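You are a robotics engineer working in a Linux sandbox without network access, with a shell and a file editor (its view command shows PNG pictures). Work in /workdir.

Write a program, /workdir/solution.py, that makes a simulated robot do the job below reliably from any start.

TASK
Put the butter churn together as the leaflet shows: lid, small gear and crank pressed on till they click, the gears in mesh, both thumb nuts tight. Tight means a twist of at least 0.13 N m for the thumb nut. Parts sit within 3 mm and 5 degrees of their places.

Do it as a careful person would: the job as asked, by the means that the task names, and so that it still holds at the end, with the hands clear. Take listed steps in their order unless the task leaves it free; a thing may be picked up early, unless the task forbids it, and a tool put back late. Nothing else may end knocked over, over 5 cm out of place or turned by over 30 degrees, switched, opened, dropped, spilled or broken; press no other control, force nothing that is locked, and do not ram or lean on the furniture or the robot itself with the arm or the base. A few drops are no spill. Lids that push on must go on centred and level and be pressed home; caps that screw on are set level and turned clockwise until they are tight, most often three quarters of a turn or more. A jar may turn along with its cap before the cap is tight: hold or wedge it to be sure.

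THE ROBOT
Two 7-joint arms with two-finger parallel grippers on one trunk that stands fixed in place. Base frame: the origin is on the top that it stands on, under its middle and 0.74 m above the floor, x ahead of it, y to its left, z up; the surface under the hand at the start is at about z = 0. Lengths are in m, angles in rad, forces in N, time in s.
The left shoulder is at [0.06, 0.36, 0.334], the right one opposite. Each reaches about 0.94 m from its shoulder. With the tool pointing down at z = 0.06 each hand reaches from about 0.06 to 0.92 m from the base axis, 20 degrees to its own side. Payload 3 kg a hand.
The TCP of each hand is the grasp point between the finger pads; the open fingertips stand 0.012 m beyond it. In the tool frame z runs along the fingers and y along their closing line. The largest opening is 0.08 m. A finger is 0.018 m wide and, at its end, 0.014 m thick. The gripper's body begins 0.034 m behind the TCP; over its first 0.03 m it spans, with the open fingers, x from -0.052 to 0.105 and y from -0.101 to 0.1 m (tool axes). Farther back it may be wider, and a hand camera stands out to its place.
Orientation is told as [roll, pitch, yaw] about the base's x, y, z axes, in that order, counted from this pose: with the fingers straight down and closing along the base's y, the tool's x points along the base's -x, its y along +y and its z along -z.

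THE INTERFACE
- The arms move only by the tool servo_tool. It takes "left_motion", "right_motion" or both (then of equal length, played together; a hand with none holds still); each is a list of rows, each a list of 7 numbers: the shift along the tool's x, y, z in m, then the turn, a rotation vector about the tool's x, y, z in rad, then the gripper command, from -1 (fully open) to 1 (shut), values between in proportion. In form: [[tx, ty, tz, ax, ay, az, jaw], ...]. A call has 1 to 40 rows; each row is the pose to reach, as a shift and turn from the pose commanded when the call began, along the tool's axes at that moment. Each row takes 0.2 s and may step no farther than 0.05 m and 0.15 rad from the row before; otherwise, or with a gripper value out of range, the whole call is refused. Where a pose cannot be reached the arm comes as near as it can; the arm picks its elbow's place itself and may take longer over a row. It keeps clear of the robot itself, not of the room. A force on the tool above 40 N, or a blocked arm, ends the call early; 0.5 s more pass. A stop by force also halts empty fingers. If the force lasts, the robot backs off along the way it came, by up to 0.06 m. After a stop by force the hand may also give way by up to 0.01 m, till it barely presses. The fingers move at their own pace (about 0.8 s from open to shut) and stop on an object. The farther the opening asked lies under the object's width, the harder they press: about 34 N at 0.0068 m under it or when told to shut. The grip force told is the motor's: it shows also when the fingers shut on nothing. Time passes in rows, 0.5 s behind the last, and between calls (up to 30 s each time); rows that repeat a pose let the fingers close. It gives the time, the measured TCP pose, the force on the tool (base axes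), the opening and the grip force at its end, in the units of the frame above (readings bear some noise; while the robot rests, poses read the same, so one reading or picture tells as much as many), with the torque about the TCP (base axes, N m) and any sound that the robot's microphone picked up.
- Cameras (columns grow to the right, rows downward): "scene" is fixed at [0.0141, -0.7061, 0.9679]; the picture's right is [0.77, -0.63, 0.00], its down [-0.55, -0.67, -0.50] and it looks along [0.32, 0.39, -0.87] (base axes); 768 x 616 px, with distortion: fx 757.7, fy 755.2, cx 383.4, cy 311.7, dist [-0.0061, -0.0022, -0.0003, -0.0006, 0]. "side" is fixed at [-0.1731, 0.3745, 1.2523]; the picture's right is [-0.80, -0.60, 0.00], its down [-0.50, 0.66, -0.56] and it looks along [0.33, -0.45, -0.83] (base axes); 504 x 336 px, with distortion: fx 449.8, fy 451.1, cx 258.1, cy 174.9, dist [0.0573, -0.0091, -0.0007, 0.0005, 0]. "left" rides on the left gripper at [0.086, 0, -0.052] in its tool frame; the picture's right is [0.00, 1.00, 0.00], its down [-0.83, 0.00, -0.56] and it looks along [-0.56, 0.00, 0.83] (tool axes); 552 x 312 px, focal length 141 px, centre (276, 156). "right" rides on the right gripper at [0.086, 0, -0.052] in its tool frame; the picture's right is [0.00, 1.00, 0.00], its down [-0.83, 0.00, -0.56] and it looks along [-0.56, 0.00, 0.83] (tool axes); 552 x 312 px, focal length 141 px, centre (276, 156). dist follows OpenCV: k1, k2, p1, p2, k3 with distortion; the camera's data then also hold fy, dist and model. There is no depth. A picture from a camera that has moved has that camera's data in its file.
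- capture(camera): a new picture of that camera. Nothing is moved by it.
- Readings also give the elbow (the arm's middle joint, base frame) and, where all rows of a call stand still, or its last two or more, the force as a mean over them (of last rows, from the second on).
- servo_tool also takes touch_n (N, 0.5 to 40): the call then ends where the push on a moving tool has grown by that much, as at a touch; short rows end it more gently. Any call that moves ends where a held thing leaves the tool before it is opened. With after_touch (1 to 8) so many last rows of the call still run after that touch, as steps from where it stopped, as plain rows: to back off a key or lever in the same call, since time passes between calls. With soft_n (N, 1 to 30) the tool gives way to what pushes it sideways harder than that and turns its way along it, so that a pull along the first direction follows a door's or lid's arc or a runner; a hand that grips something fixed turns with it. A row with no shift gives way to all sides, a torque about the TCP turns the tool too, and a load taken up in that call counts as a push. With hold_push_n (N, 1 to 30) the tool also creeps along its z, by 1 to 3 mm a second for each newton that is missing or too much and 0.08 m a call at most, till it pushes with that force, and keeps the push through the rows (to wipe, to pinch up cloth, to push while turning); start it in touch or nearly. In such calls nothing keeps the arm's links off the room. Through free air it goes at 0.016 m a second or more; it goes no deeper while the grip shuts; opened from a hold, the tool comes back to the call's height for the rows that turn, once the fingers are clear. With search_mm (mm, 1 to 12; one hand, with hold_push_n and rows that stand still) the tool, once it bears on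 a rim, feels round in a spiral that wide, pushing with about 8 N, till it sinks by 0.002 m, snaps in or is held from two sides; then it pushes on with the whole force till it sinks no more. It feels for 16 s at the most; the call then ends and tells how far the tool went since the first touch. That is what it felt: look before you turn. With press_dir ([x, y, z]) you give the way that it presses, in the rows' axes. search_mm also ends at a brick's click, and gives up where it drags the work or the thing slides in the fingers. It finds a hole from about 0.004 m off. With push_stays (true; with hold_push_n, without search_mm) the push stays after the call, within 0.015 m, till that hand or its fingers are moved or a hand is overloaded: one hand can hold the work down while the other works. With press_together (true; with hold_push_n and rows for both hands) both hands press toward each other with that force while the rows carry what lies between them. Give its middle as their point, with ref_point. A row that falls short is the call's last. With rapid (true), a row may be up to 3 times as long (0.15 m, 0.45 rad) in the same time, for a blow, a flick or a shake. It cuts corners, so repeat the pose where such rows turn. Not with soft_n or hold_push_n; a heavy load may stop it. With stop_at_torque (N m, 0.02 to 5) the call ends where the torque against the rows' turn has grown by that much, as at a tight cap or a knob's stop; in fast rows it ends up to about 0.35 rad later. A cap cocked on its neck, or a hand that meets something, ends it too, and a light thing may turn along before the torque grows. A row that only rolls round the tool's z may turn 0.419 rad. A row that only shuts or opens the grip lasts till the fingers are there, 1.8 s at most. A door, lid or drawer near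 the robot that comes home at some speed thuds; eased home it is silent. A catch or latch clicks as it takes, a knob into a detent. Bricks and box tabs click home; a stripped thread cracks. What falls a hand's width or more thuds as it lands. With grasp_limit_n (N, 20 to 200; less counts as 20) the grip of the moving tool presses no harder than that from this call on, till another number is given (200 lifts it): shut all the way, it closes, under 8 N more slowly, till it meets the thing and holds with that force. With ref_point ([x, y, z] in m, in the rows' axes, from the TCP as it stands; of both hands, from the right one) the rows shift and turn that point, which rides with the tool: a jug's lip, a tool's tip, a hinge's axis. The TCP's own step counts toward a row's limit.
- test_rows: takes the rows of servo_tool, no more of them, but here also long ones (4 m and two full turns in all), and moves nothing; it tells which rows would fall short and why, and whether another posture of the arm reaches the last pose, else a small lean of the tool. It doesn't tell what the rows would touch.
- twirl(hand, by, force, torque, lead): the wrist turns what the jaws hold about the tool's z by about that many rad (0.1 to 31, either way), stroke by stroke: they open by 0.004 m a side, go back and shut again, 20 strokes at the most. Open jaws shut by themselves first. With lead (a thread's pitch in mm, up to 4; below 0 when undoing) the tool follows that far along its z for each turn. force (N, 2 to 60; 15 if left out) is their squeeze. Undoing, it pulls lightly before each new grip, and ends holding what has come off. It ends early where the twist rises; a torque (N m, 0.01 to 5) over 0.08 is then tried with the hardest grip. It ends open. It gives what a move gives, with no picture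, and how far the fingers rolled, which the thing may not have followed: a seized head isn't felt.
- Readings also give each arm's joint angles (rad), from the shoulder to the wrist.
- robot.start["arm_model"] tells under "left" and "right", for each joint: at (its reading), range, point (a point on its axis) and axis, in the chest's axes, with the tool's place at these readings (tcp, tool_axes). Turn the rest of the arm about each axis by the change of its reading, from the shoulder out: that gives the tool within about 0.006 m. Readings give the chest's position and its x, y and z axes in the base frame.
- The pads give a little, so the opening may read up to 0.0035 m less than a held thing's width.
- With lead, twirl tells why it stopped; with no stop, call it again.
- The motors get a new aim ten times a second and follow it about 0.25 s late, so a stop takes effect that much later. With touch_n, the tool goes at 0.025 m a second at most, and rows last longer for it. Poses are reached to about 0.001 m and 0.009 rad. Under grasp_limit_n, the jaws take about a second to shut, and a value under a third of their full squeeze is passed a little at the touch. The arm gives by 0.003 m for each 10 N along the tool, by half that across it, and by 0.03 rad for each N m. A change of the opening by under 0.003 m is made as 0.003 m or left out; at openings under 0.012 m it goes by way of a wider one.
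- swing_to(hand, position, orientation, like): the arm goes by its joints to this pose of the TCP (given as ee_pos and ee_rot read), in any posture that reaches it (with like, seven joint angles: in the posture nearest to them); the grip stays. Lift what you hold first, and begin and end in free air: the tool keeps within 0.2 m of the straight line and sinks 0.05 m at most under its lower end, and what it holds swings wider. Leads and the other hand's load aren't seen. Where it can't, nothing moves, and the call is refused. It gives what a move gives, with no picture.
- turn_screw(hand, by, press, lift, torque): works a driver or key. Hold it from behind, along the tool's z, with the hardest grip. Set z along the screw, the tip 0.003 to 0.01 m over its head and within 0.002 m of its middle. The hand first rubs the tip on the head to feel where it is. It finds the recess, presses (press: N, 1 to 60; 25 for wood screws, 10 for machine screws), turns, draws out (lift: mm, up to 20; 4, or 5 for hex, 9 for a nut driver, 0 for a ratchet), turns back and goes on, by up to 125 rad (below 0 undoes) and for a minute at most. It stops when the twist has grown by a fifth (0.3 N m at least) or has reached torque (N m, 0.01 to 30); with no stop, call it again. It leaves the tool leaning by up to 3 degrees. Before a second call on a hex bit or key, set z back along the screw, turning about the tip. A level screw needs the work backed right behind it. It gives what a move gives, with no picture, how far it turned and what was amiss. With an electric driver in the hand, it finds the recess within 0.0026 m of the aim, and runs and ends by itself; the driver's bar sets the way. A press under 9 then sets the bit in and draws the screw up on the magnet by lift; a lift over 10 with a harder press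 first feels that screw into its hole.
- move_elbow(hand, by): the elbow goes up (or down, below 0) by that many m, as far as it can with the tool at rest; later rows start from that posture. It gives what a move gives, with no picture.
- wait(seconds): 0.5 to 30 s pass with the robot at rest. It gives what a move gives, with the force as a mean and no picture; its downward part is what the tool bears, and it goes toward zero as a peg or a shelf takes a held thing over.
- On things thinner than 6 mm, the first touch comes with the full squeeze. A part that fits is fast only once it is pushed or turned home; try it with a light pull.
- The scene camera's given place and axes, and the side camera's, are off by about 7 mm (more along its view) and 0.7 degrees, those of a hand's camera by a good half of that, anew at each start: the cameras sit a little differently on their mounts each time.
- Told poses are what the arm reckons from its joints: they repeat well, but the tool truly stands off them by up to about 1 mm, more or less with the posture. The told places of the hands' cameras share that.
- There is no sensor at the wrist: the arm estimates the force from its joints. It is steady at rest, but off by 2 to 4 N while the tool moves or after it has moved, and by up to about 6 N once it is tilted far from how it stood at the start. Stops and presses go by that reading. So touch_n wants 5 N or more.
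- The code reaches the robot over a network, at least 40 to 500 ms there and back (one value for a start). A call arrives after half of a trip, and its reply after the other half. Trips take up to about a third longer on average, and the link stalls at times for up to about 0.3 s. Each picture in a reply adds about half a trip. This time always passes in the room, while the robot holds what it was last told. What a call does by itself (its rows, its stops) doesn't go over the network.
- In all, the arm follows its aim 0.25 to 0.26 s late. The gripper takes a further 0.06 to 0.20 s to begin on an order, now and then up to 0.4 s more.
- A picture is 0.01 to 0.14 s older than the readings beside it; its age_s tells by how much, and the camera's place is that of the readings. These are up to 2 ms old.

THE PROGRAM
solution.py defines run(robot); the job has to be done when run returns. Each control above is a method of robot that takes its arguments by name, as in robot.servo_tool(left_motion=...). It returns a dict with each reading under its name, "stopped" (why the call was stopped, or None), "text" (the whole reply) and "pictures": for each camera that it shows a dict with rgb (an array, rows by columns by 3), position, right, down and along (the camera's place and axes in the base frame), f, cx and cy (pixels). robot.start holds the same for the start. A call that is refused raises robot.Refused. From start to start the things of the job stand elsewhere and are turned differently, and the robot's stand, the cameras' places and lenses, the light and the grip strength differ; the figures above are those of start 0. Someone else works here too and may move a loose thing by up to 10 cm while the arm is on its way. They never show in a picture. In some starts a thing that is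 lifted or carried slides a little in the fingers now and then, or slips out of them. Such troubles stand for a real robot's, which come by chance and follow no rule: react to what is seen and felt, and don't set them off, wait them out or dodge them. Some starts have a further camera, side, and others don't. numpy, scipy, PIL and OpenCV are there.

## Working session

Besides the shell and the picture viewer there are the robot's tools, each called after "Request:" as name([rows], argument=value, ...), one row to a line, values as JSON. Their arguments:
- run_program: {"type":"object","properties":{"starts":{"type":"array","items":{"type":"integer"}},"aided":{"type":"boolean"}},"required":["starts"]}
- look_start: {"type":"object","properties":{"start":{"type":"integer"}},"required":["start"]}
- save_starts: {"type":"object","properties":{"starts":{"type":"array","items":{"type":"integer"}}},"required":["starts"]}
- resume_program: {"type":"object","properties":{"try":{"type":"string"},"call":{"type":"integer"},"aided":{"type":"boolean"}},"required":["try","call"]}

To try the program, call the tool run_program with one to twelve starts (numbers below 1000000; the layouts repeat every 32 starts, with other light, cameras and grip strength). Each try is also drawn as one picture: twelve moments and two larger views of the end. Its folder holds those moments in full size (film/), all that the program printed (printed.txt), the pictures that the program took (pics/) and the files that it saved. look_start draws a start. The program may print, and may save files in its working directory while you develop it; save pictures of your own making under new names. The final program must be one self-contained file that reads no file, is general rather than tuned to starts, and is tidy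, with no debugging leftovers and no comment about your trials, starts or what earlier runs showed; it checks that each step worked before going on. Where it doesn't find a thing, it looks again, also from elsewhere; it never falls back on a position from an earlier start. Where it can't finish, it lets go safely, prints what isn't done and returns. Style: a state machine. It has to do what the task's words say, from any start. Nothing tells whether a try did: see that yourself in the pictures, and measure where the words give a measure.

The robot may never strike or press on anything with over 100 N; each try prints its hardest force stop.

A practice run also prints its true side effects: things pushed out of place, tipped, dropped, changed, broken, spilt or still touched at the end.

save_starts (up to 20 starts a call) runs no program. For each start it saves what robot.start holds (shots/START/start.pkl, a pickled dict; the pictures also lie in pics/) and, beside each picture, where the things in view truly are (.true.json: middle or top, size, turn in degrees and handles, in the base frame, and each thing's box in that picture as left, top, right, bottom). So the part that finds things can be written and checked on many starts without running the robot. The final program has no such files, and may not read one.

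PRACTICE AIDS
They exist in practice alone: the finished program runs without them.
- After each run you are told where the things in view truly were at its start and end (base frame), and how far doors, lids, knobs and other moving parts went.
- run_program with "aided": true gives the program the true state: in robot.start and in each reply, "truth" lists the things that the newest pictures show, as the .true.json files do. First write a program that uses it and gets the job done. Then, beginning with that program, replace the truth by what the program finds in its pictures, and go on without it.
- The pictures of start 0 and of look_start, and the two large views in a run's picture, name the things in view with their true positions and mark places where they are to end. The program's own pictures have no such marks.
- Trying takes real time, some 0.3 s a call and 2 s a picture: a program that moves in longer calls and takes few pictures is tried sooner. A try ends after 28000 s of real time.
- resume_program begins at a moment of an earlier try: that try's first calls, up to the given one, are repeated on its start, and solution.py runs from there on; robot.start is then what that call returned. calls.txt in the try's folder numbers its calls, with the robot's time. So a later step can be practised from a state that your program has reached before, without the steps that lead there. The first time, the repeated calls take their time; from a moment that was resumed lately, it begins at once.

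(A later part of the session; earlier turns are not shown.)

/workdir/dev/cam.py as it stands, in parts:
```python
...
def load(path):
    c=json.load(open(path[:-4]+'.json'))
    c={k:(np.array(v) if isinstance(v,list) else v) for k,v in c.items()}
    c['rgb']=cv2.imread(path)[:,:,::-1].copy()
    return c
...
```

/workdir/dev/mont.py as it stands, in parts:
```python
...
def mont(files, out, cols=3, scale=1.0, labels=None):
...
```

```bash
cd /workdir; ls; ls dev runs; cat dev/lib0.py
```

```text
dev
pics
runs
shots
solution.py
start0
dev:
a.png
b.png
ba.py
cam.py
ex1.py
ex2.py
ex3.py
ex4.py
ex5.py
ex6.py
fing.pkl
fing.py
fing2.py
lib0.py
m.png
m0.png
m1.png
m2.png
m3.png
meas.py
meas2.py
mont.py
truth.py

runs:
003_start0
004_start0
005_start0
005_start32
006_start0
006_start32
007_start28
008_start28
009_start28
import numpy as np, cv2, pickle, time
from scipy.spatial.transform import Rotation as Rot
R0=np.diag([-1.,1.,-1.])
def rpy(r=0,p=0,y=0): return Rot.from_euler('xyz',[r,p,y]).as_matrix()@R0
def torpy(R): return Rot.from_matrix(R@R0.T).as_euler('xyz')
class Arm:
    def __init__(s,robot,name,st):
        s.robot=robot; s.n=name; s.jaw=-1.0; s.take(st); s.p=s.mp.copy(); s.R=s.mR.copy()
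    def take(s,r):
        s.last=r; n=s.n
        s.mp=np.array(r[n+'_ee_pos']); s.mR=rpy(*r[n+'_ee_rot']); s.F=np.array(r[n+'_wrist_force']); s.M=np.array(r[n+'_moment'])
        s.gap=r[n+'_finger_gap']; s.gf=r[n+'_grip_force']; s.q=np.array(r[n+'_joint angles'])
    def rows(s,p,R,jaw,step=0.04,ang=0.13,hold=0):
        d=s.R.T@(p-s.p); w=Rot.from_matrix(s.R.T@R).as_rotvec()
        n=max(1,int(np.ceil(max(np.linalg.norm(d)/step,np.linalg.norm(w)/ang))))
        rows=[[*(d*k/n),*(w*k/n),jaw] for k in range(1,n+1)]
        return [[float(x) for x in r] for r in rows+[rows[-1]]*hold]
    def go(s,p=None,R=None,jaw=None,step=0.04,ang=0.13,hold=0,**kw):
        p=s.p if p is None else np.array(p,float); R=s.R if R is None else R
        if jaw is not None: s.jaw=jaw
        rows=s.rows(p,R,s.jaw,step,ang,hold)
        if len(rows)>40:
            w=Rot.from_matrix(s.R.T@R).as_rotvec()
            s.go((s.p+p)/2,s.R@Rot.from_rotvec(w/2).as_matrix(),None,step,ang,0,**kw)
            return s.go(p,R,None,step,ang,hold,**kw)
        r=s.robot.servo_tool(**{s.n+'_motion':rows},**kw)
        s.take(r)
        if r['stopped'] or kw.get('hold_push_n'):
            s.p=s.mp.copy(); s.R=s.mR.copy()
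        else: s.p=p.copy(); s.R=R.copy()
        return r
    def show(s,tag=''):
        print(f"{tag} t={s.last['t']} {s.n} p={np.round(s.mp,4)} err={np.round((s.mp-s.p)*1000,1)} rpy={np.round(torpy(s.mR),3)} F={s.F} M={s.M} gap={s.gap} gf={s.gf} q={s.q} stop={s.last['stopped']}")
CAM=np.array([0.086,0,-0.052])
def things(r):
    T={}
    for t in r['truth']: T.setdefault(t['name'],[]).append(t)
    return T
def campose(P,dist,elev,az,off):
    """camera at dist from P, seen at elevation elev, looking along azimuth az; P sits off rad from tool z toward -x"""
    pitch=-(np.pi/2-elev-off)
    R=rpy(0,pitch,az)
    d=np.array([np.cos(az)*np.cos(elev),np.sin(az)*np.cos(elev),-np.sin(elev)])
    return np.asarray(P)-d*dist-R@CAM,R
def extra(r):
    return ' | '.join(l for l in r['text'].split('\n') if not l.startswith(('t:','left_','right_','chest','left joints','right joints')))
def Rz(a): return Rot.from_euler('z',a).as_matrix()
def wrap(a,p=2*np.pi): return (a+p/2)%p-p/2
class Aid:
    def __init__(s,robot):
        s.robot=robot; st=robot.start; s.L=Arm(robot,'left',st); s.R=Arm(robot,'right',st); s.T={}; s.see(st); s.log=[]
        for A in (s.L,s.R): A.jaw=1-A.gap/0.04 if A.gf<5 else 1; A.jaw=float(np.clip(A.jaw,-1,1))
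    def see(s,r):
        s.T.update(things(r))
    def cap(s,cam,name=''):
        r=s.robot.capture(camera=cam); s.see(r); s.log.append((name,cam,r['pictures'][cam],r['truth'],s.L.gap,s.R.gap)); pickle.dump(s.log,open('log.pkl','wb')); return r
    def tell(s,*names):
        for n in names:
            for t in s.T.get(n,[]): print('    ',n,t['centre'],t['yaw'],t['tilt'],t['foot_top_z'])
    def c(s,n,i=0): return np.array(s.T[n][i]['centre'])
    def yaw(s,n,i=0): return np.radians(s.T[n][i]['yaw'])
def sh(A,tag):
    print(f"{tag}: t={A.last['t']} p={np.round(A.mp*1000,1)} rpy={np.round(np.degrees(torpy(A.mR)),1)} F={A.F} M={A.M} gap={A.gap} gf={A.gf} {extra(A.last)}")
def jaw(g): return float(np.clip(1-g/0.04,-1,1))
def pick(A,c,z,R,open_=0.045,up=0.26,**kw):
    A.go([A.p[0],A.p[1],max(A.p[2],up)],step=0.05); A.go([c[0],c[1],up],R,jaw=jaw(open_),step=0.05,ang=0.145); A.go([c[0],c[1],z+0.02],step=0.04); A.go([c[0],c[1],z],step=0.01)
    A.go(jaw=1,**kw); sh(A,'grip'); A.go([c[0],c[1],up],step=0.04)
def push(A,n,rows=5,**kw):
    r=A.go(hold=rows-1,hold_push_n=n,**kw); sh(A,f'push {n} {kw}'); return r
def sync(A): A.p=A.mp.copy(); A.R=A.mR.copy()
def exact(A,p,R=None,**k):
    R=A.R if R is None else R; p=np.array(p,float)
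    A.go(p,R,**k)
    for i in range(2):
        if np.linalg.norm(A.mp-p)<0.0005: break
        sync(A); A.go(p,R,step=0.01)
def leave(A,z,g=0.035):
    A.go(jaw=jaw(g)); A.go([A.p[0],A.p[1],z],step=0.04); sync(A)
```

```bash
cd /workdir; cat dev/ex6.py; cat dev/cam.py dev/truth.py dev/mont.py
```

```text
def run(robot):
    a=Aid(robot); L=a.L; a.cap('scene'); a.cap('side'); print(a.T.keys())
    j=np.array([0.237,-0.0063,0]); ly=a.yaw('butter churn lid')
    at=lambda x,y:j+Rz(ly)@[x,y,0]
    pin=at(0,0.036)
    pick(L,a.c('large gear'),0.045,rpy(0,0,-1.2),up=0.27)
    L.go([pin[0],pin[1],0.27],step=0.05); exact(L,[pin[0],pin[1],0.215]); a.cap('left','large over'); a.tell('large gear','small gear')
    L.go([pin[0],pin[1],0.18],step=0.004,touch_n=6); sh(L,'large touch')
    R=L.R.copy()
    for d in (8,-8):
        L.go(R=R@Rz(np.radians(d)),ang=0.03,hold_push_n=6); sh(L,'wiggle')
    push(L,10); leave(L,0.26); a.cap('left','large on'); a.tell('large gear','small gear','butter churn lid')
    sl=sorted(a.T['black sleeve'],key=lambda t:-t['centre'][0])
    for k,sg in enumerate((1,-1)):
        s=at(sg*0.042,0)
        pick(L,sl[k]['centre'],0.030,rpy(0,0,-1.2 if k==0 else np.pi/2*1.0-np.pi),up=0.27,open_=0.035)
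        L.go([s[0],s[1],0.27],rpy(0,0,wrap(ly+np.pi/2+1.2,np.pi)-1.2),step=0.05); exact(L,[s[0],s[1],0.225]); a.cap('left','sleeve over'); a.tell('black sleeve')
        L.go([s[0],s[1],0.155],step=0.004,touch_n=6); sh(L,'sleeve touch')
        leave(L,0.26,0.025); a.cap('left','sleeve on'); a.tell('black sleeve','butter churn lid')
import json, cv2, numpy as np
def load(path):
    c=json.load(open(path[:-4]+'.json'))
    c={k:(np.array(v) if isinstance(v,list) else v) for k,v in c.items()}
    c['rgb']=cv2.imread(path)[:,:,::-1].copy()
    return c
def proj(c,P):
    d=np.asarray(P)-c['position']
    z=d@c['along']; x=d@c['right']/z; y=d@c['down']/z
    if 'dist' in c:
        k1,k2,p1,p2,k3=c['dist']; r2=x*x+y*y; g=1+r2*(k1+r2*(k2+r2*k3))
        x,y=x*g+2*p1*x*y+p2*(r2+2*x*x), y*g+p1*(r2+2*y*y)+2*p2*x*y
    return np.stack([c['cx']+c['f']*x,c['cy']+c.get('fy',c['f'])*y],-1)
def rectify(c,o,u,v,n,m,res):
    a,b=np.meshgrid((np.arange(n)-n/2)*res,(np.arange(m)-m/2)*res)
    P=np.asarray(o)+a[...,None]*np.asarray(u)+b[...,None]*np.asarray(v)
    uv=(proj(c,P)-0.5).astype(np.float32)
    return cv2.remap(c['rgb'],uv[...,0],uv[...,1],cv2.INTER_CUBIC)
import json,glob,pickle,numpy as np
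def truth(s):
    T={}
    for f in sorted(glob.glob(f'/workdir/shots/{s}/pics/*.true.json')):
        for t in json.load(open(f))['things']:
            T[(t['name'],tuple(t['centre']))]=t
    return [T[k] for k in sorted(T)]
def start(s): return pickle.load(open(f'/workdir/shots/{s}/start.pkl','rb'))
import sys, cv2, numpy as np
def mont(files, out, cols=3, scale=1.0, labels=None):
    ims=[]
    for i,f in enumerate(files):
        im=cv2.imread(f) if isinstance(f,str) else f
        im=cv2.resize(im,None,fx=scale,fy=scale,interpolation=cv2.INTER_AREA if scale<1 else cv2.INTER_CUBIC)
        lab = labels[i] if labels else (f if isinstance(f,str) else str(i))
        cv2.putText(im,lab[-40:],(3,13),0,0.45,(0,0,0),3);cv2.putText(im,lab[-40:],(3,13),0,0.45,(0,255,255),1)
        ims.append(im)
    h=max(i.shape[0] for i in ims); w=max(i.shape[1] for i in ims)
    rows=(len(ims)+cols-1)//cols
    M=np.zeros((rows*h,cols*w,3),np.uint8)
    for i,im in enumerate(ims):
        M[i//cols*h:i//cols*h+im.shape[0],i%cols*w:i%cols*w+im.shape[1]]=im
    cv2.imwrite(out,M)
if __name__=='__main__':
    mont(sys.argv[4:],sys.argv[1],int(sys.argv[2]),float(sys.argv[3]))
```

```bash
cd /workdir; cat dev/fing2.py; cat dev/ba.py; cat dev/ex5.py
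```

```text
import sys; sys.path.insert(0,'/workdir/dev')
import numpy as np, cv2, pickle
from scipy.spatial.transform import Rotation as Rot
from scipy.optimize import least_squares
from scipy.sparse import lil_matrix
from truth import start
CAM=np.array([0.086,0,-0.052])
al=np.array([-0.086,0,0.127]); al/=np.linalg.norm(al)
CR=np.array([[0,1,0],np.cross(al,[0,1,0]),al]).T
def pr(x,P):
    R=CR@Rot.from_rotvec(x[3:]).as_matrix(); d=(P-CAM-x[:3])@R
    return d[:,:2]/d[:,2:]*141.3+[276,156]
names='w zt z1 p wf o1 o2 z2 w3 o3 z3 w4 o4 k bz bx zt2'.split()
g0=np.array([8.8,11.8,-3,9,8.8,14.3,15.5,-4,10.3,25.5,-21,10.4,25.3,16.5,-33,14,11.5])
W=np.full(len(g0),0.05); W[[names.index(n) for n in ('zt','zt2','z2')]]=30
def segs(g):
    w,zt,z1,p,wf,o1,o2,z2,w3,o3,z3,w4,o4,k,bz,bx,zt2=g
    # start, end, polarity (+1: brighter on the left of travel for the +y finger), count
    return [((w,1,zt),(w,p,zt),5),((w,p,zt),(w,p,z1),8),((w,p,z1),(-w,p,z1),6),((-w,p,z1),(-w,1,z1),5),
            ((wf,o1,zt2),(wf,o1,-4),8),((wf,o2,z2),(w3,o3,z3),14),((w3,o3,z3),(w4,o4,-30),8),((-wf,p,z1),(-w3,k,-20),8)]
def points(g,gap):
    P=[];T=[];ID=[]
    for i,(a,b,n) in enumerate(segs(g)):
        a=np.array(a)*1e-3;b=np.array(b)*1e-3
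        for sg in (1,-1):
            t=np.linspace(0.17,0.83,n)[:,None]; Q=a+(b-a)*t; Q[:,1]=sg*(Q[:,1]+gap/2); d=(b-a)*[1,sg,1]*sg
            P.append(Q);T.append(np.tile(d/np.linalg.norm(d),(n,1)));ID+= [i]*n
    n=30; Q=np.c_[np.full(n,g[15]*1e-3),np.linspace(-0.085,0.085,n),np.full(n,g[14]*1e-3)]
    P.append(Q);T.append(np.tile([0,1.,0],(n,1)));ID+=[8]*n
    return np.vstack(P),np.vstack(T),np.array(ID)
def normals(x,P,T):
    uv=pr(x,P); t=pr(x,P+T*1e-4)-uv; t/=np.linalg.norm(t,axis=1)[:,None]
    return uv,np.c_[-t[:,1],t[:,0]]
POL=np.array([-1,-1,-1,-1,1,1,1,-1,1])
def find(gray,uv,n,pol,reach):
    s=np.arange(-reach-1,reach+1.01,0.25)
    t=np.c_[n[:,1],-n[:,0]]
    prof=0
    for k in (-0.7,0,0.7):
        Q=(uv[:,None]+s[None,:,None]*n[:,None]+k*t[:,None]-0.5).astype(np.float32)
        prof=prof+cv2.remap(gray,Q[...,0],Q[...,1],cv2.INTER_CUBIC)/3
    d=(prof[:,6:]-prof[:,:-6])*pol[:,None]; s=s[3:-3]
    i=np.clip(d[:,1:-1].argmax(1)+1,1,len(s)-2); r=np.arange(len(i))
    a,b,c=d[r,i-1],d[r,i],d[r,i+1]
    off=s[i]+0.25*np.clip((a-c)/(2*np.minimum(a-2*b+c,-1e-6)),-1,1)
    return off,b
def coarse(gray,g,gap):
    P,T,ID=points(g,gap); m=ID<4
    gx=cv2.Sobel(cv2.GaussianBlur(gray,(0,0),0.8),cv2.CV_32F,1,0); gy=cv2.Sobel(cv2.GaussianBlur(gray,(0,0),0.8),cv2.CV_32F,0,1)
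    best=(-1e9,None)
    du,dv=np.meshgrid(np.arange(-16,17),np.arange(-16,17))
    for d in np.arange(-0.012,0.0121,0.001):
        x=np.r_[np.array([-0.83,0,0.56])*d,0,0,0]; uv,n=normals(x,P[m],T[m])
        U=np.round(uv[:,0,None,None]-0.5+du).astype(int);V=np.round(uv[:,1,None,None]-0.5+dv).astype(int)
        v=(gx[V,U]*n[:,0,None,None]+gy[V,U]*n[:,1,None,None])*POL[ID[m]][:,None,None]
        sc=np.tanh(v/100).sum(0); j=np.unravel_index(sc.argmax(),sc.shape)
        if sc[j]>best[0]: best=(sc[j],x,uv+[du[j],dv[j]])
    _,x,tg=best
    return np.r_[least_squares(lambda t:(pr(np.r_[t,0,0,0],P[m])-tg).ravel(),x[:3],x_scale=1e-3).x,0,0,0]
def observe(gray,x,g,gap,reach):
    P,T,ID=points(g,gap); uv,n=normals(x,P,T); off,st=find(gray,uv,n,POL[ID],reach)
    return uv+n*off[:,None],n,np.clip((st-4)/20,0,1)
def fitcam(obs,x,g):
    f=lambda x:np.concatenate([(((pr(x,points(g,gap)[0])-q)*n).sum(1)*w) for gap,(q,n,w) in obs]+[x/np.r_[[0.004]*3,[0.007]*3]*0.15])
    return least_squares(f,x,x_scale=[1e-3]*3+[1e-2]*3,loss='cauchy',f_scale=0.3).x
if __name__=='__main__':
    groups=[]
    G=lambda c:cv2.cvtColor(c['rgb'],cv2.COLOR_RGB2GRAY).astype(np.float32)
    for run in ('runs/006_start0','runs/006_start32'):
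        log=pickle.load(open(run+'/log.pkl','rb'))
        for n in ('right','left'): groups.append([(G(l[2]),l[5]) for l in log if l[0]=='fing' and l[1]==n and l[5]>0.01])
    for s in range(1,32):
        st=start(s)
        for n in ('right','left'): groups.append([(G(st['pictures'][n]),0.08)])
    g=g0.copy()
    P,T,ID=points(g,0.08); x=np.r_[CR@np.array([2.9,0.18,-2.84])*1e-3,np.radians([-0.253,0.145,-0.019])]
    uv,n=normals(x,P,T); gr=groups[0][0][0]
    smp=lambda q:gr[q[:,1].astype(int),q[:,0].astype(int)]
    for i in range(9): POL[i]=np.sign(np.mean((smp(uv+2.5*n)-smp(uv-2.5*n))[ID==i]))
    print(POL, uv[ID==8][:2])
    X=[coarse(gr[0][0],g,gr[0][1]) for gr in groups]
    for it,reach in enumerate((4,3,2,2)):
        O=[[(gap,observe(im,x,g,gap,reach)) for im,gap in gr] for gr,x in zip(groups,X)]
        X=[fitcam(o,x,g) for o,x in zip(O,X)]
        def f(v):
            g=v[:len(g0)]; out=[]
            PP={}
            for k,o in enumerate(O):
                x=v[len(g0)+6*k:][:6]
                for gap,(q,n,w) in o:
                    if gap not in PP: PP[gap]=points(g,gap)[0]
                    out.append(((pr(x,PP[gap])-q)*n).sum(1)*w*(2 if len(o)>1 else 1))
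                out.append(x/np.r_[[0.004]*3,[0.007]*3]*0.15)
            out.append((g-g0)*W); return np.concatenate(out)
        v=np.r_[g,np.concatenate(X)]; n=len(f(v)); S=lil_matrix((n,len(v))); S[:,:len(g0)]=1; r=0
        for k,o in enumerate(O):
            m=len(o)*len(ID)+6; S[r:r+m,len(g0)+6*k:len(g0)+6*k+6]=1; r+=m
        from scipy.optimize._numdiff import approx_derivative
        for j in range(5):
            r=f(v); w=1/np.sqrt(1+(r/0.3)**2); J=approx_derivative(f,v,abs_step=1e-6,method='2-point',sparsity=S).multiply(w[:,None]).tocsr()
            v=v-np.linalg.solve((J.T@J).toarray(),J.T@(r*w))
        g=v[:len(g0)]; X=list(v[len(g0):].reshape(-1,6))
        print(dict(zip(names,g.round(2).tolist())),np.median(abs(f(v))))
    X=np.array(X); print('mean',X[:,:3].mean(0)*1e3,np.degrees(X[:,3:].mean(0)),'sd',X[:,:3].std(0)*1e3,np.degrees(X[:,3:].std(0)))
    for x in X[:4]: print((CR.T@x[:3]*1e3).round(2),np.degrees(x[3:]).round(3))
    R=np.array([(((pr(x,points(g,gap)[0])-q)*n).sum(1)*np.where(w>0.5,1,np.nan)) for o,x in zip(O,X) for gap,(q,n,w) in o])
    for i in range(9): print(i,np.nanmedian(R[:,ID==i],0).round(2),np.nanmedian(abs(R[:,ID==i])).round(2))
    pickle.dump((g,X),open('dev/fing.pkl','wb'))
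import sys; sys.path.insert(0,'/workdir/dev')
import numpy as np, cv2, pickle
from scipy.spatial.transform import Rotation as Rot
from scipy.optimize import least_squares
from scipy.sparse import lil_matrix
CAM=np.array([0.086,0,-0.052])
a=np.arctan2(0.56,0.8283)
def camR(c): return np.stack([c['right'],c['down'],c['along']],1)
def corrected(c,x):
    """x: shift in camera axes (m), turn in camera axes"""
    R=camR(c); d=dict(c); R2=R@Rot.from_rotvec(x[3:6]).as_matrix()
    d['position']=c['position']+R@x[:3]; d['right'],d['down'],d['along']=R2.T
    return d
def tracks(pics):
    sift=cv2.SIFT_create(contrastThreshold=0.015,enable_precise_upscale=True)
    K=[]
    for c in pics:
        g=cv2.cvtColor(c['rgb'],cv2.COLOR_RGB2GRAY); m=np.full(g.shape,255,np.uint8); m[185:,100:450]=0; m[255:]=0
        k,d=sift.detectAndCompute(g,m); K.append((np.array([p.pt for p in k])+0.5,d))
    M=[]
    bf=cv2.BFMatcher()
    for i in range(len(pics)):
        for j in range(i+1,len(pics)):
            for m,n in bf.knnMatch(K[i][1],K[j][1],k=2):
                if m.distance<0.7*n.distance: M.append((i,j,*K[i][0][m.queryIdx],*K[j][0][m.trainIdx]))
    return np.array(M)
def solve(pics,verbose=True,free=()):
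    M=tracks(pics); I=M[:,0].astype(int); J=M[:,1].astype(int)
    def res(x):
        cs=[corrected(c,x) for c in pics]
        P=np.array([c['position'] for c in cs]); R=np.array([camR(c) for c in cs])
        f=141.3*(1+(x[6] if len(x)>6 else 0)); cx=276+(x[7] if len(x)>7 else 0); cy=156+(x[8] if len(x)>7 else 0)
        u=np.einsum('nij,nj->ni',R[I],np.c_[(M[:,2]-cx)/f,(M[:,3]-cy)/f,np.ones(len(M))])
        v=np.einsum('nij,nj->ni',R[J],np.c_[(M[:,4]-cx)/f,(M[:,5]-cy)/f,np.ones(len(M))])
        b=P[J]-P[I]
        n1=np.cross(v,b); n2=np.cross(b,u)
        g1=np.einsum('nji,nj->ni',R[I],n1)[:,:2]; g2=np.einsum('nji,nj->ni',R[J],n2)[:,:2]
        return f*np.einsum('ni,ni->n',u,n1)/np.sqrt((g1**2).sum(1)+(g2**2).sum(1))
    x=np.zeros(6+len(free))
    sc=np.array([1e-3]*3+[1e-2]*3+[1e-2,1,1][:len(free)])
    for fs in (2,0.5,0.25):
        s=least_squares(res,x,loss='cauchy',f_scale=fs,x_scale=sc); x=s.x
    r=res(x); cov=np.linalg.inv(s.jac.T@s.jac)*0.25**2
    if verbose: print(len(M),'med',np.median(abs(r)).round(3),'t',(x[:3]*1e3).round(2),'r',np.degrees(x[3:6]).round(3),x[6:].round(4),'sd',(np.sqrt(np.diag(cov))[:6]*[1e3,1e3,1e3,57,57,57]).round(2))
    return x
if __name__=='__main__':
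    for run in sys.argv[1:]:
        log=pickle.load(open(run+'/log.pkl','rb'))
        for n in ('right','left'):
            pics=[l[2] for l in log if l[0]=='cal' and l[1]==n]
            print(run,n); solve(pics); solve(pics,free=(0,)); solve(pics,free=(0,1,2))
        l=log[0]; print(l[4].T@(l[2]['position']-l[3]), l[4].T@camR(l[2]))
def run(robot):
    a=Aid(robot); L=a.L
    a.R.go([0.4,-0.5,0.35],step=0.05)
    j=a.c('butter churn jar')
    pick(L,a.c('maple paddle'),0.138,rpy(),up=0.30)
    L.go([j[0]+0.1,j[1],0.30],rpy(0,0,-1.2),step=0.05); L.go([j[0],j[1],0.30]); a.cap('left','paddle over jar')
    L.go([j[0],j[1],0.155],step=0.02); sh(L,'in'); L.go([j[0],j[1],0.135],step=0.004,touch_n=5); sh(L,'down')
    L.go(jaw=jaw(0.03)); L.go([j[0],j[1],0.2]); a.cap('left','paddle in'); a.tell('maple paddle','butter churn jar')
    l=a.c('butter churn lid'); ly=a.yaw('butter churn lid')
    y=wrap(ly+np.radians(40),np.pi)
    pick(L,l,0.0265,rpy(0,0,y),open_=0.030,up=0.24); a.cap('left','lid held'); a.tell('butter churn lid')
    L.go([j[0],j[1],0.24],rpy(0,0,-1.2),step=0.05); L.go([j[0],j[1],0.185]); a.cap('left','lid over'); a.tell('butter churn lid')
    L.go([j[0],j[1],0.135],step=0.004,touch_n=6); sh(L,'lid touch')
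    push(L,10); a.cap('left','lid 10'); a.tell('butter churn lid','butter churn jar','maple paddle')
    push(L,20); push(L,30,10); a.cap('left','lid 30'); a.tell('butter churn lid','butter churn jar','maple paddle')
    L.go(jaw=jaw(0.03)); L.go([j[0],j[1],0.22]); a.cap('left','lid on'); a.tell('butter churn lid','butter churn jar','maple paddle')
    j=a.c('butter churn lid')
    pick(L,a.c('small gear'),0.0205,rpy(0,0,-1.2),up=0.24)
    L.go([j[0],j[1],0.24],step=0.05); L.go([j[0],j[1],0.18]); a.cap('left','small over'); a.tell('small gear','maple paddle')
    L.go([j[0],j[1],0.15],step=0.004,touch_n=6); sh(L,'small touch')
    push(L,10); push(L,20); push(L,30,10)
    L.go(jaw=jaw(0.03)); L.go([j[0],j[1],0.22]); a.cap('left','small on'); a.tell('small gear','butter churn lid','butter churn jar','maple paddle')
```

View /workdir/start0/pics/000_scene.png

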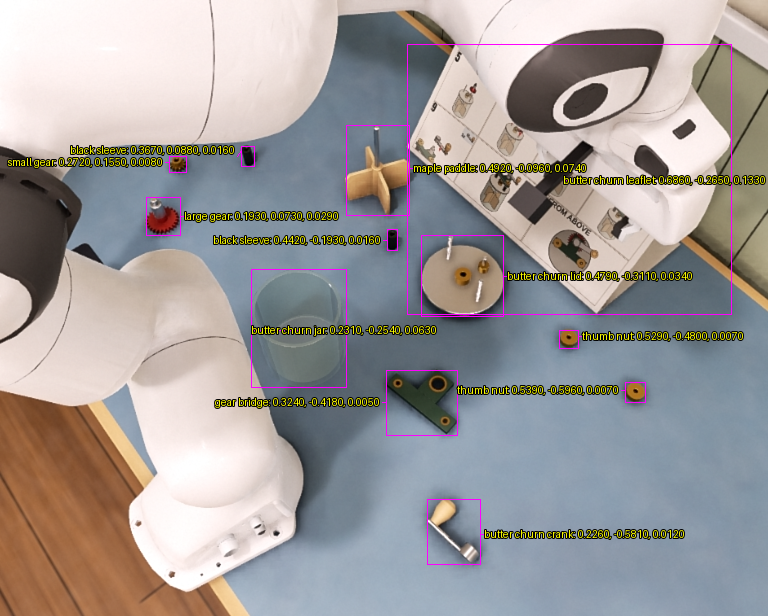

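```bash
cd /workdir; ls runs/009_start28 runs/009_start28/pics runs/008_start28/pics; cat runs/009_start28/printed.txt; python3 -c "
import sys; sys.path.insert(0,'dev')
import pickle
from mont import mont
ims=[];lab=[]
for r in ('008','009'):
    log=pickle.load(open(f'runs/{r}_start28/log.pkl','rb'))
    for l in log:
        if l[1]=='left': ims.append(l[2]['rgb'][:,:,::-1].copy()); lab.append(l[0])
mont(ims,'dev/m.png',3,1.0,lab)
"
```

```text
runs/008_start28/pics:
000_left.json
000_left.png
000_right.json
000_right.png
000_scene.json
000_scene.png
000_side.json
000_side.png
012_left.json
012_left.png
018_left.json
018_left.png
027_left.json
027_left.png
031_left.json
031_left.png
035_left.json
035_left.png
038_left.json
038_left.png
042_left.json
042_left.png
053_left.json
053_left.png
062_left.json
062_left.png

runs/009_start28:
calls.txt
film
film.png
log.pkl
pics
printed.txt
solution.py

runs/009_start28/pics:
063_scene.json
063_scene.png
064_side.json
064_side.png
077_left.json
077_left.png
086_left.json
086_left.png
099_left.json
099_left.png
104_left.json
104_left.png
117_left.json
117_left.png
122_left.json
122_left.png
dict_keys(['butter churn jar', 'maple paddle', 'large gear', 'gear bridge', 'black sleeve', 'butter churn lid', 'small gear', 'thumb nut', 'butter churn crank', 'butter churn leaflet'])
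grip: t=81.7 p=[493.1 282.5  43.4] rpy=[  0.    0.2 -68.8] F=[ 1.2 -0.8 -0.1] M=[ 0.17  0.2  -0.06] gap=0.0173 gf=44.0 stops so far: 1, the hardest at 40 N
     large gear [0.272, -0.016, 0.2] 149.0 1 [0.171, 0.228]
     small gear [0.237, -0.007, 0.151] 114.0 0 [0.143, 0.159]
large touch: t=91.7 p=[271.8 -16.  185.7] rpy=[ -0.3  -0.3 -68.8] F=[ 0.  -0.4  0.3] M=[ 0.06  0.03 -0.01] gap=0.0173 gf=43.6 stops so far: 1, the hardest at 40 N | stopped in row 9 (left hand): the force on the tool changed by as much as was asked; the commanded pose now lies on the row's line, as far along as the tool got
wiggle: t=93.5 p=[271.6 -16.  185.6] rpy=[ -0.1  -0.5 -76.3] F=[-0.2  1.1  4.9] M=[0.04 0.07 0.14] gap=0.0173 gf=44.2 stops so far: 1, the hardest at 40 N
wiggle: t=96.2 p=[272.  -16.  185.6] rpy=[  0.   -0.2 -61.2] F=[0.1 2.4 4.2] M=[0.01 0.15 0.  ] gap=0.0173 gf=44.2 stops so far: 1, the hardest at 40 N
push 10 {}: t=97.8 p=[272.  -16.1 185.6] rpy=[  0.   -0.3 -61.1] F=[-1.   3.7  9.1] M=[0.03 0.16 0.04] gap=0.0173 gf=44.6 stops so far: 1, the hardest at 40 N
     large gear [0.272, -0.016, 0.171] 155.0 0 [0.142, 0.199]
     small gear [0.236, -0.007, 0.151] 117.0 0 [0.143, 0.159]
     butter churn lid [0.237, -0.007, 0.151] -105.0 0 [0.117, 0.185]
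grip: t=108.9 p=[487.9  49.6  30.2] rpy=[ -0.1   0.2 -68.8] F=[ 0.4 -1.2  3.6] M=[0.13 0.1  0.14] gap=0.0151 gf=43.4 stops so far: 1, the hardest at 40 N
     black sleeve [0.227, -0.047, 0.21] -108.0 0 [0.194, 0.226]
     black sleeve [0.102, 0.024, 0.016] -124.0 0 [0.0, 0.032]
sleeve touch: t=118.3 p=[226.7 -47.  213.7] rpy=[  0.2   0.  -15.2] F=[ 0.   0.5 -0.9] M=[-0.02 -0.04  0.01] gap=0.0151 gf=43.7 stops so far: 1, the hardest at 40 N | stopped in row 4 (left hand): the force on the tool changed by as much as was asked; the commanded pose now lies on the row's line, as far along as the tool got
     black sleeve [0.225, -0.047, 0.146] -118.0 0 [0.13, 0.162]
     black sleeve [0.102, 0.024, 0.016] -124.0 0 [0.0, 0.032]
     butter churn lid [0.237, -0.007, 0.151] -105.0 0 [0.117, 0.185]
grip: t=127.9 p=[102.   24.3 120.9] rpy=[  0.2   0.  -90.1] F=[ 0.7 -0.8 -0.3] M=[0.09 0.06 0.04] gap=0.0 gf=32.9 stops so far: 1, the hardest at 40 N
     black sleeve [0.225, -0.047, 0.146] -118.0 0 [0.13, 0.162]
     black sleeve [0.102, 0.024, 0.016] -124.0 0 [0.0, 0.032]
sleeve touch: t=140.3 p=[248.2  34.  197.3] rpy=[  0.3   0.2 -15.3] F=[ 0.3  0.5 -0.2] M=[0.   0.07 0.05] gap=0.0 gf=32.7 stops so far: 1, the hardest at 40 N | stopped in row 9 (left hand): the force on the tool changed by as much as was asked; the commanded pose now lies on the row's line, as far along as the tool got
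     black sleeve [0.225, -0.047, 0.146] -118.0 0 [0.13, 0.162]
     black sleeve [0.102, 0.024, 0.016] -124.0 0 [0.0, 0.032]
     butter churn lid [0.237, -0.007, 0.151] -105.0 0 [0.117, 0.185]
```

View /workdir/dev/m.png

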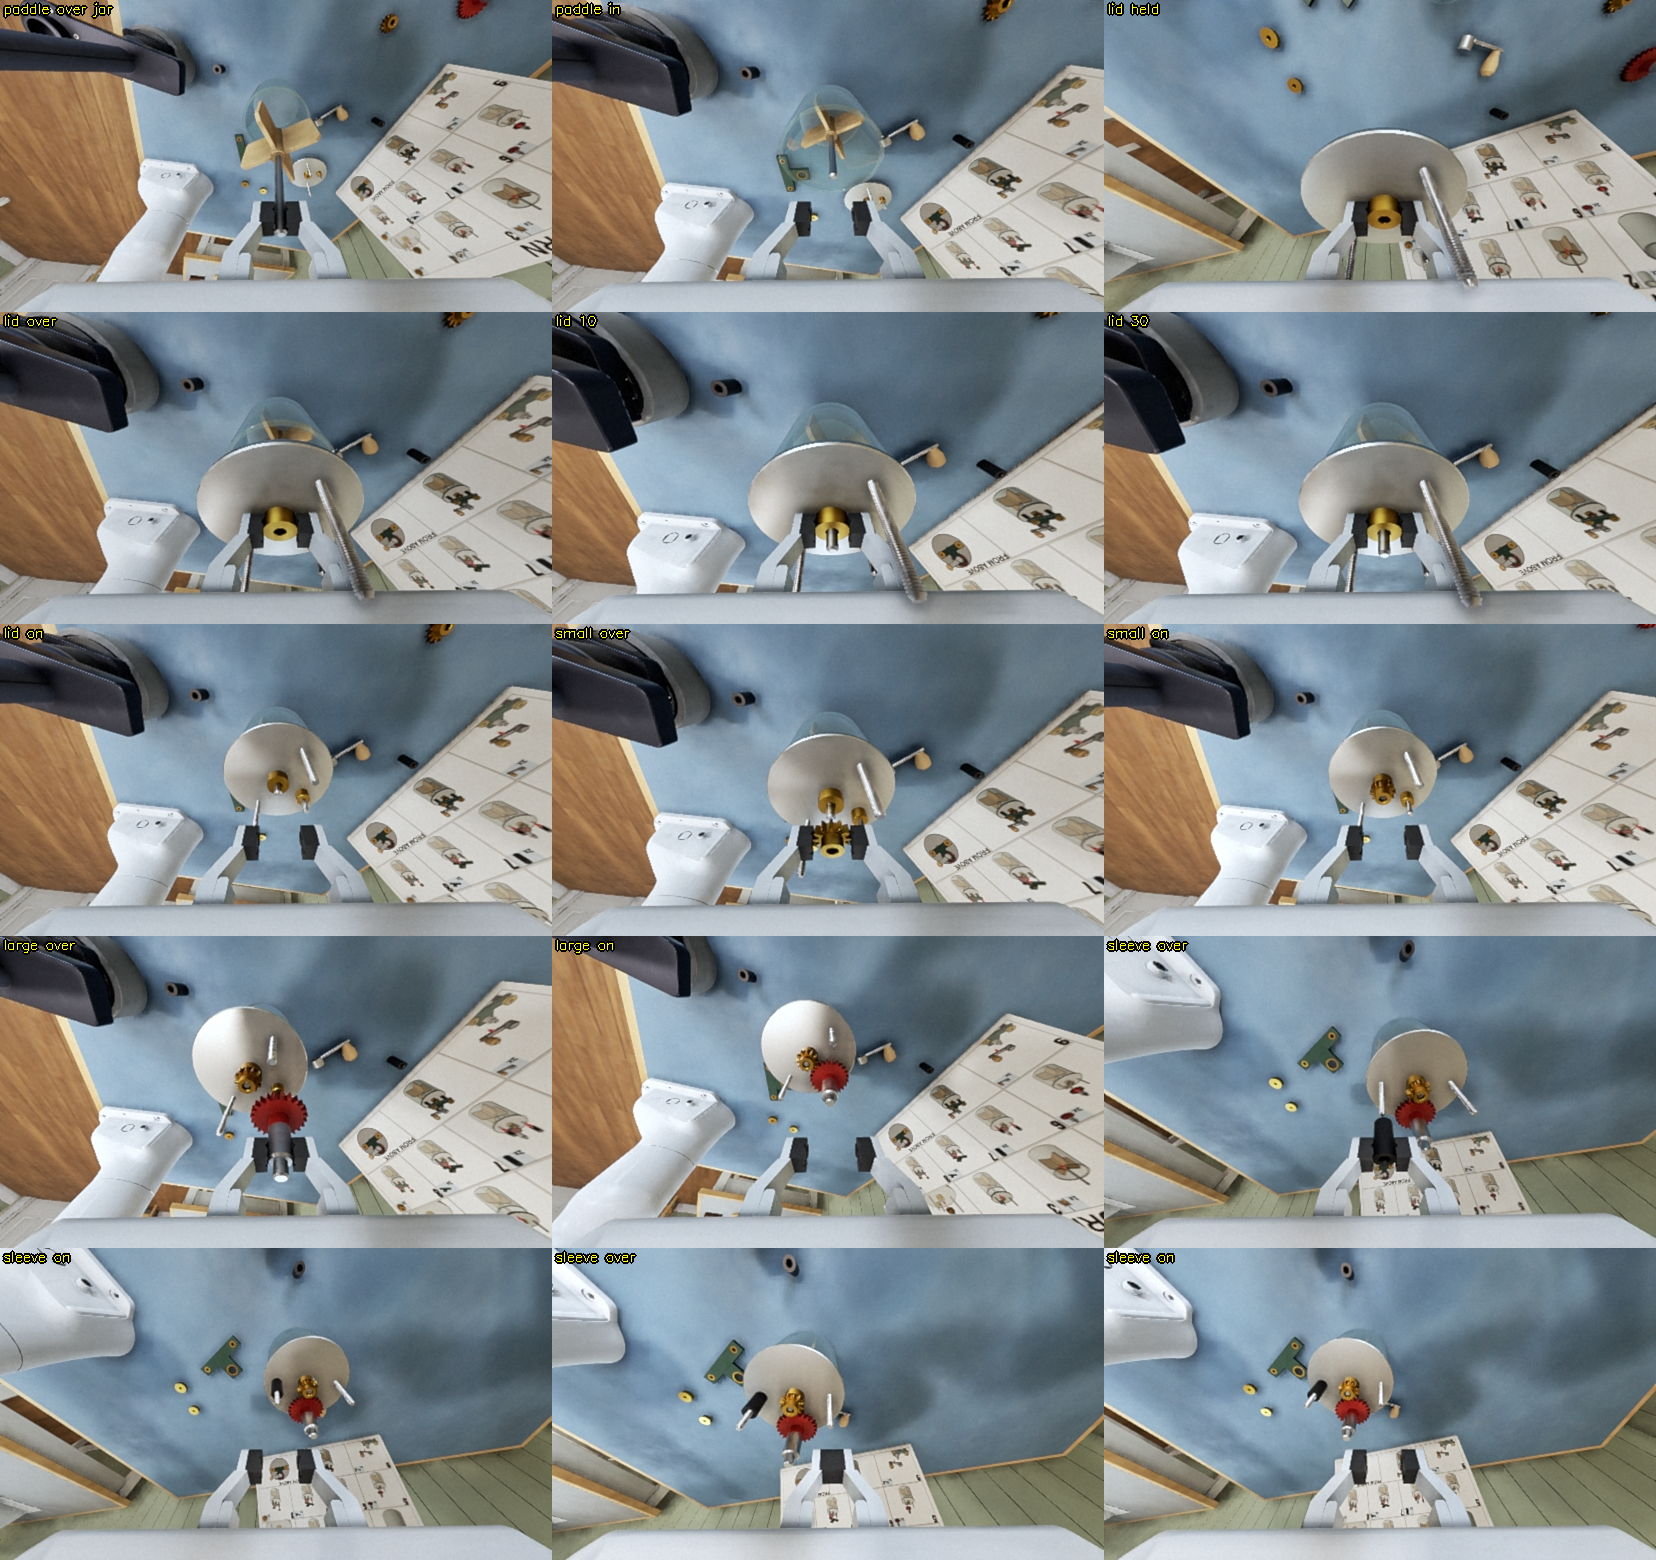

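```bash
cd /workdir; sed -n 95,125p runs/009_start28/calls.txt | cut -c1-200; python3 -c "
import sys; sys.path.insert(0,'dev')
import pickle
from mont import mont
for r in ('004_start0','007_start28'):
    log=pickle.load(open(f'runs/{r}/log.pkl','rb'))
    for i,l in enumerate(log): print(r,i,l[0],l[1] if isinstance(l[1],str) else type(l[1]), len(l))
"; cat dev/meas2.py
```

```text
95 137.7 s capture
96 140.3 s servo_tool
97 141.3 s servo_tool
98 142.4 s servo_tool
99 142.5 s capture
004_start0 0 small left 5
004_start0 1 small left 5
004_start0 2 small left 5
004_start0 3 large left 5
004_start0 4 large left 5
004_start0 5 large left 5
004_start0 6 sleeve left 5
004_start0 7 sleeve left 5
004_start0 8 paddle left 5
004_start0 9 paddle left 5
004_start0 10 paddle left 5
004_start0 11 lid right 5
004_start0 12 lid right 5
004_start0 13 lid right 5
004_start0 14 nut right 5
004_start0 15 nut right 5
004_start0 16 bridge right 5
004_start0 17 bridge right 5
004_start0 18 crank right 5
004_start0 19 crank right 5
004_start0 20 crank right 5
004_start0 21 crank right 5
004_start0 22 jar right 5
004_start0 23 jar right 5
007_start28 0 fing right 7
007_start28 1 fing right 7
007_start28 2 fing right 7
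007_start28 3 fing right 7
007_start28 4 fing right 7
007_start28 5 large gear pre left 7
007_start28 6 large gear held left 7
007_start28 7 large gear right 7
007_start28 8 large gear right 7
007_start28 9 large gear right 7
007_start28 10 small gear pre left 7
007_start28 11 small gear held left 7
007_start28 12 small gear right 7
007_start28 13 small gear right 7
007_start28 14 small gear right 7
007_start28 15 butter churn lid pre left 7
007_start28 16 butter churn lid held left 7
007_start28 17 butter churn lid right 7
007_start28 18 butter churn lid right 7
007_start28 19 butter churn lid right 7
007_start28 20 maple paddle pre left 7
007_start28 21 maple paddle held left 7
007_start28 22 maple paddle right 7
007_start28 23 maple paddle right 7
007_start28 24 maple paddle right 7
import sys; sys.path.insert(0,'/workdir/dev')
import meas, pickle, numpy as np, cv2
from meas import *
import fing2 as F
meas.log=log=pickle.load(open('/workdir/runs/007_start28/log.pkl','rb'))
g,_=pickle.load(open('dev/fing.pkl','rb'))
G=lambda c:cv2.cvtColor(c['rgb'],cv2.COLOR_RGB2GRAY).astype(np.float32)
F.POL[:]=[-1,-1,-1,-1,1,1,1,-1,1]
gr=[(G(l[2]),l[5]) for l in log[:5]]
x=F.coarse(gr[0][0],g,0.08)
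for reach in (4,3,2,2): x=F.fitcam([(gap,F.observe(im,x,g,gap,reach)) for im,gap in gr],x,g)
x[2]-=0.0015
X['right']=np.r_[F.CR.T@x[:3],x[3:]]; print(X)
ims=[]
for i,d,h,tick in ((7,0.018,0.036,5),(12,0.01,0.022,5),(17,0.03,0.075,10),(22,0.07,0.09,10)):
    p,R=log[i][3],log[i][4]; o=p+R[:,2]*d
    if i==17: o=o+np.array([0.043,0,0])
    ims.append(view(i,o,R[:,1],R[:,2],h,tick=tick))
p,R=log[19][3],log[19][4]; ims.append(view(19,p+R[:,2]*0.056+np.array([0.043,0,0]),R[:,1],R[:,0],0.075,tick=10))
p,R=log[9][3],log[9][4]; ims.append(view(9,p+R[:,2]*0.045,R[:,1],R[:,0],0.03,tick=5))
mont(ims,'dev/a.png',3,1)
```

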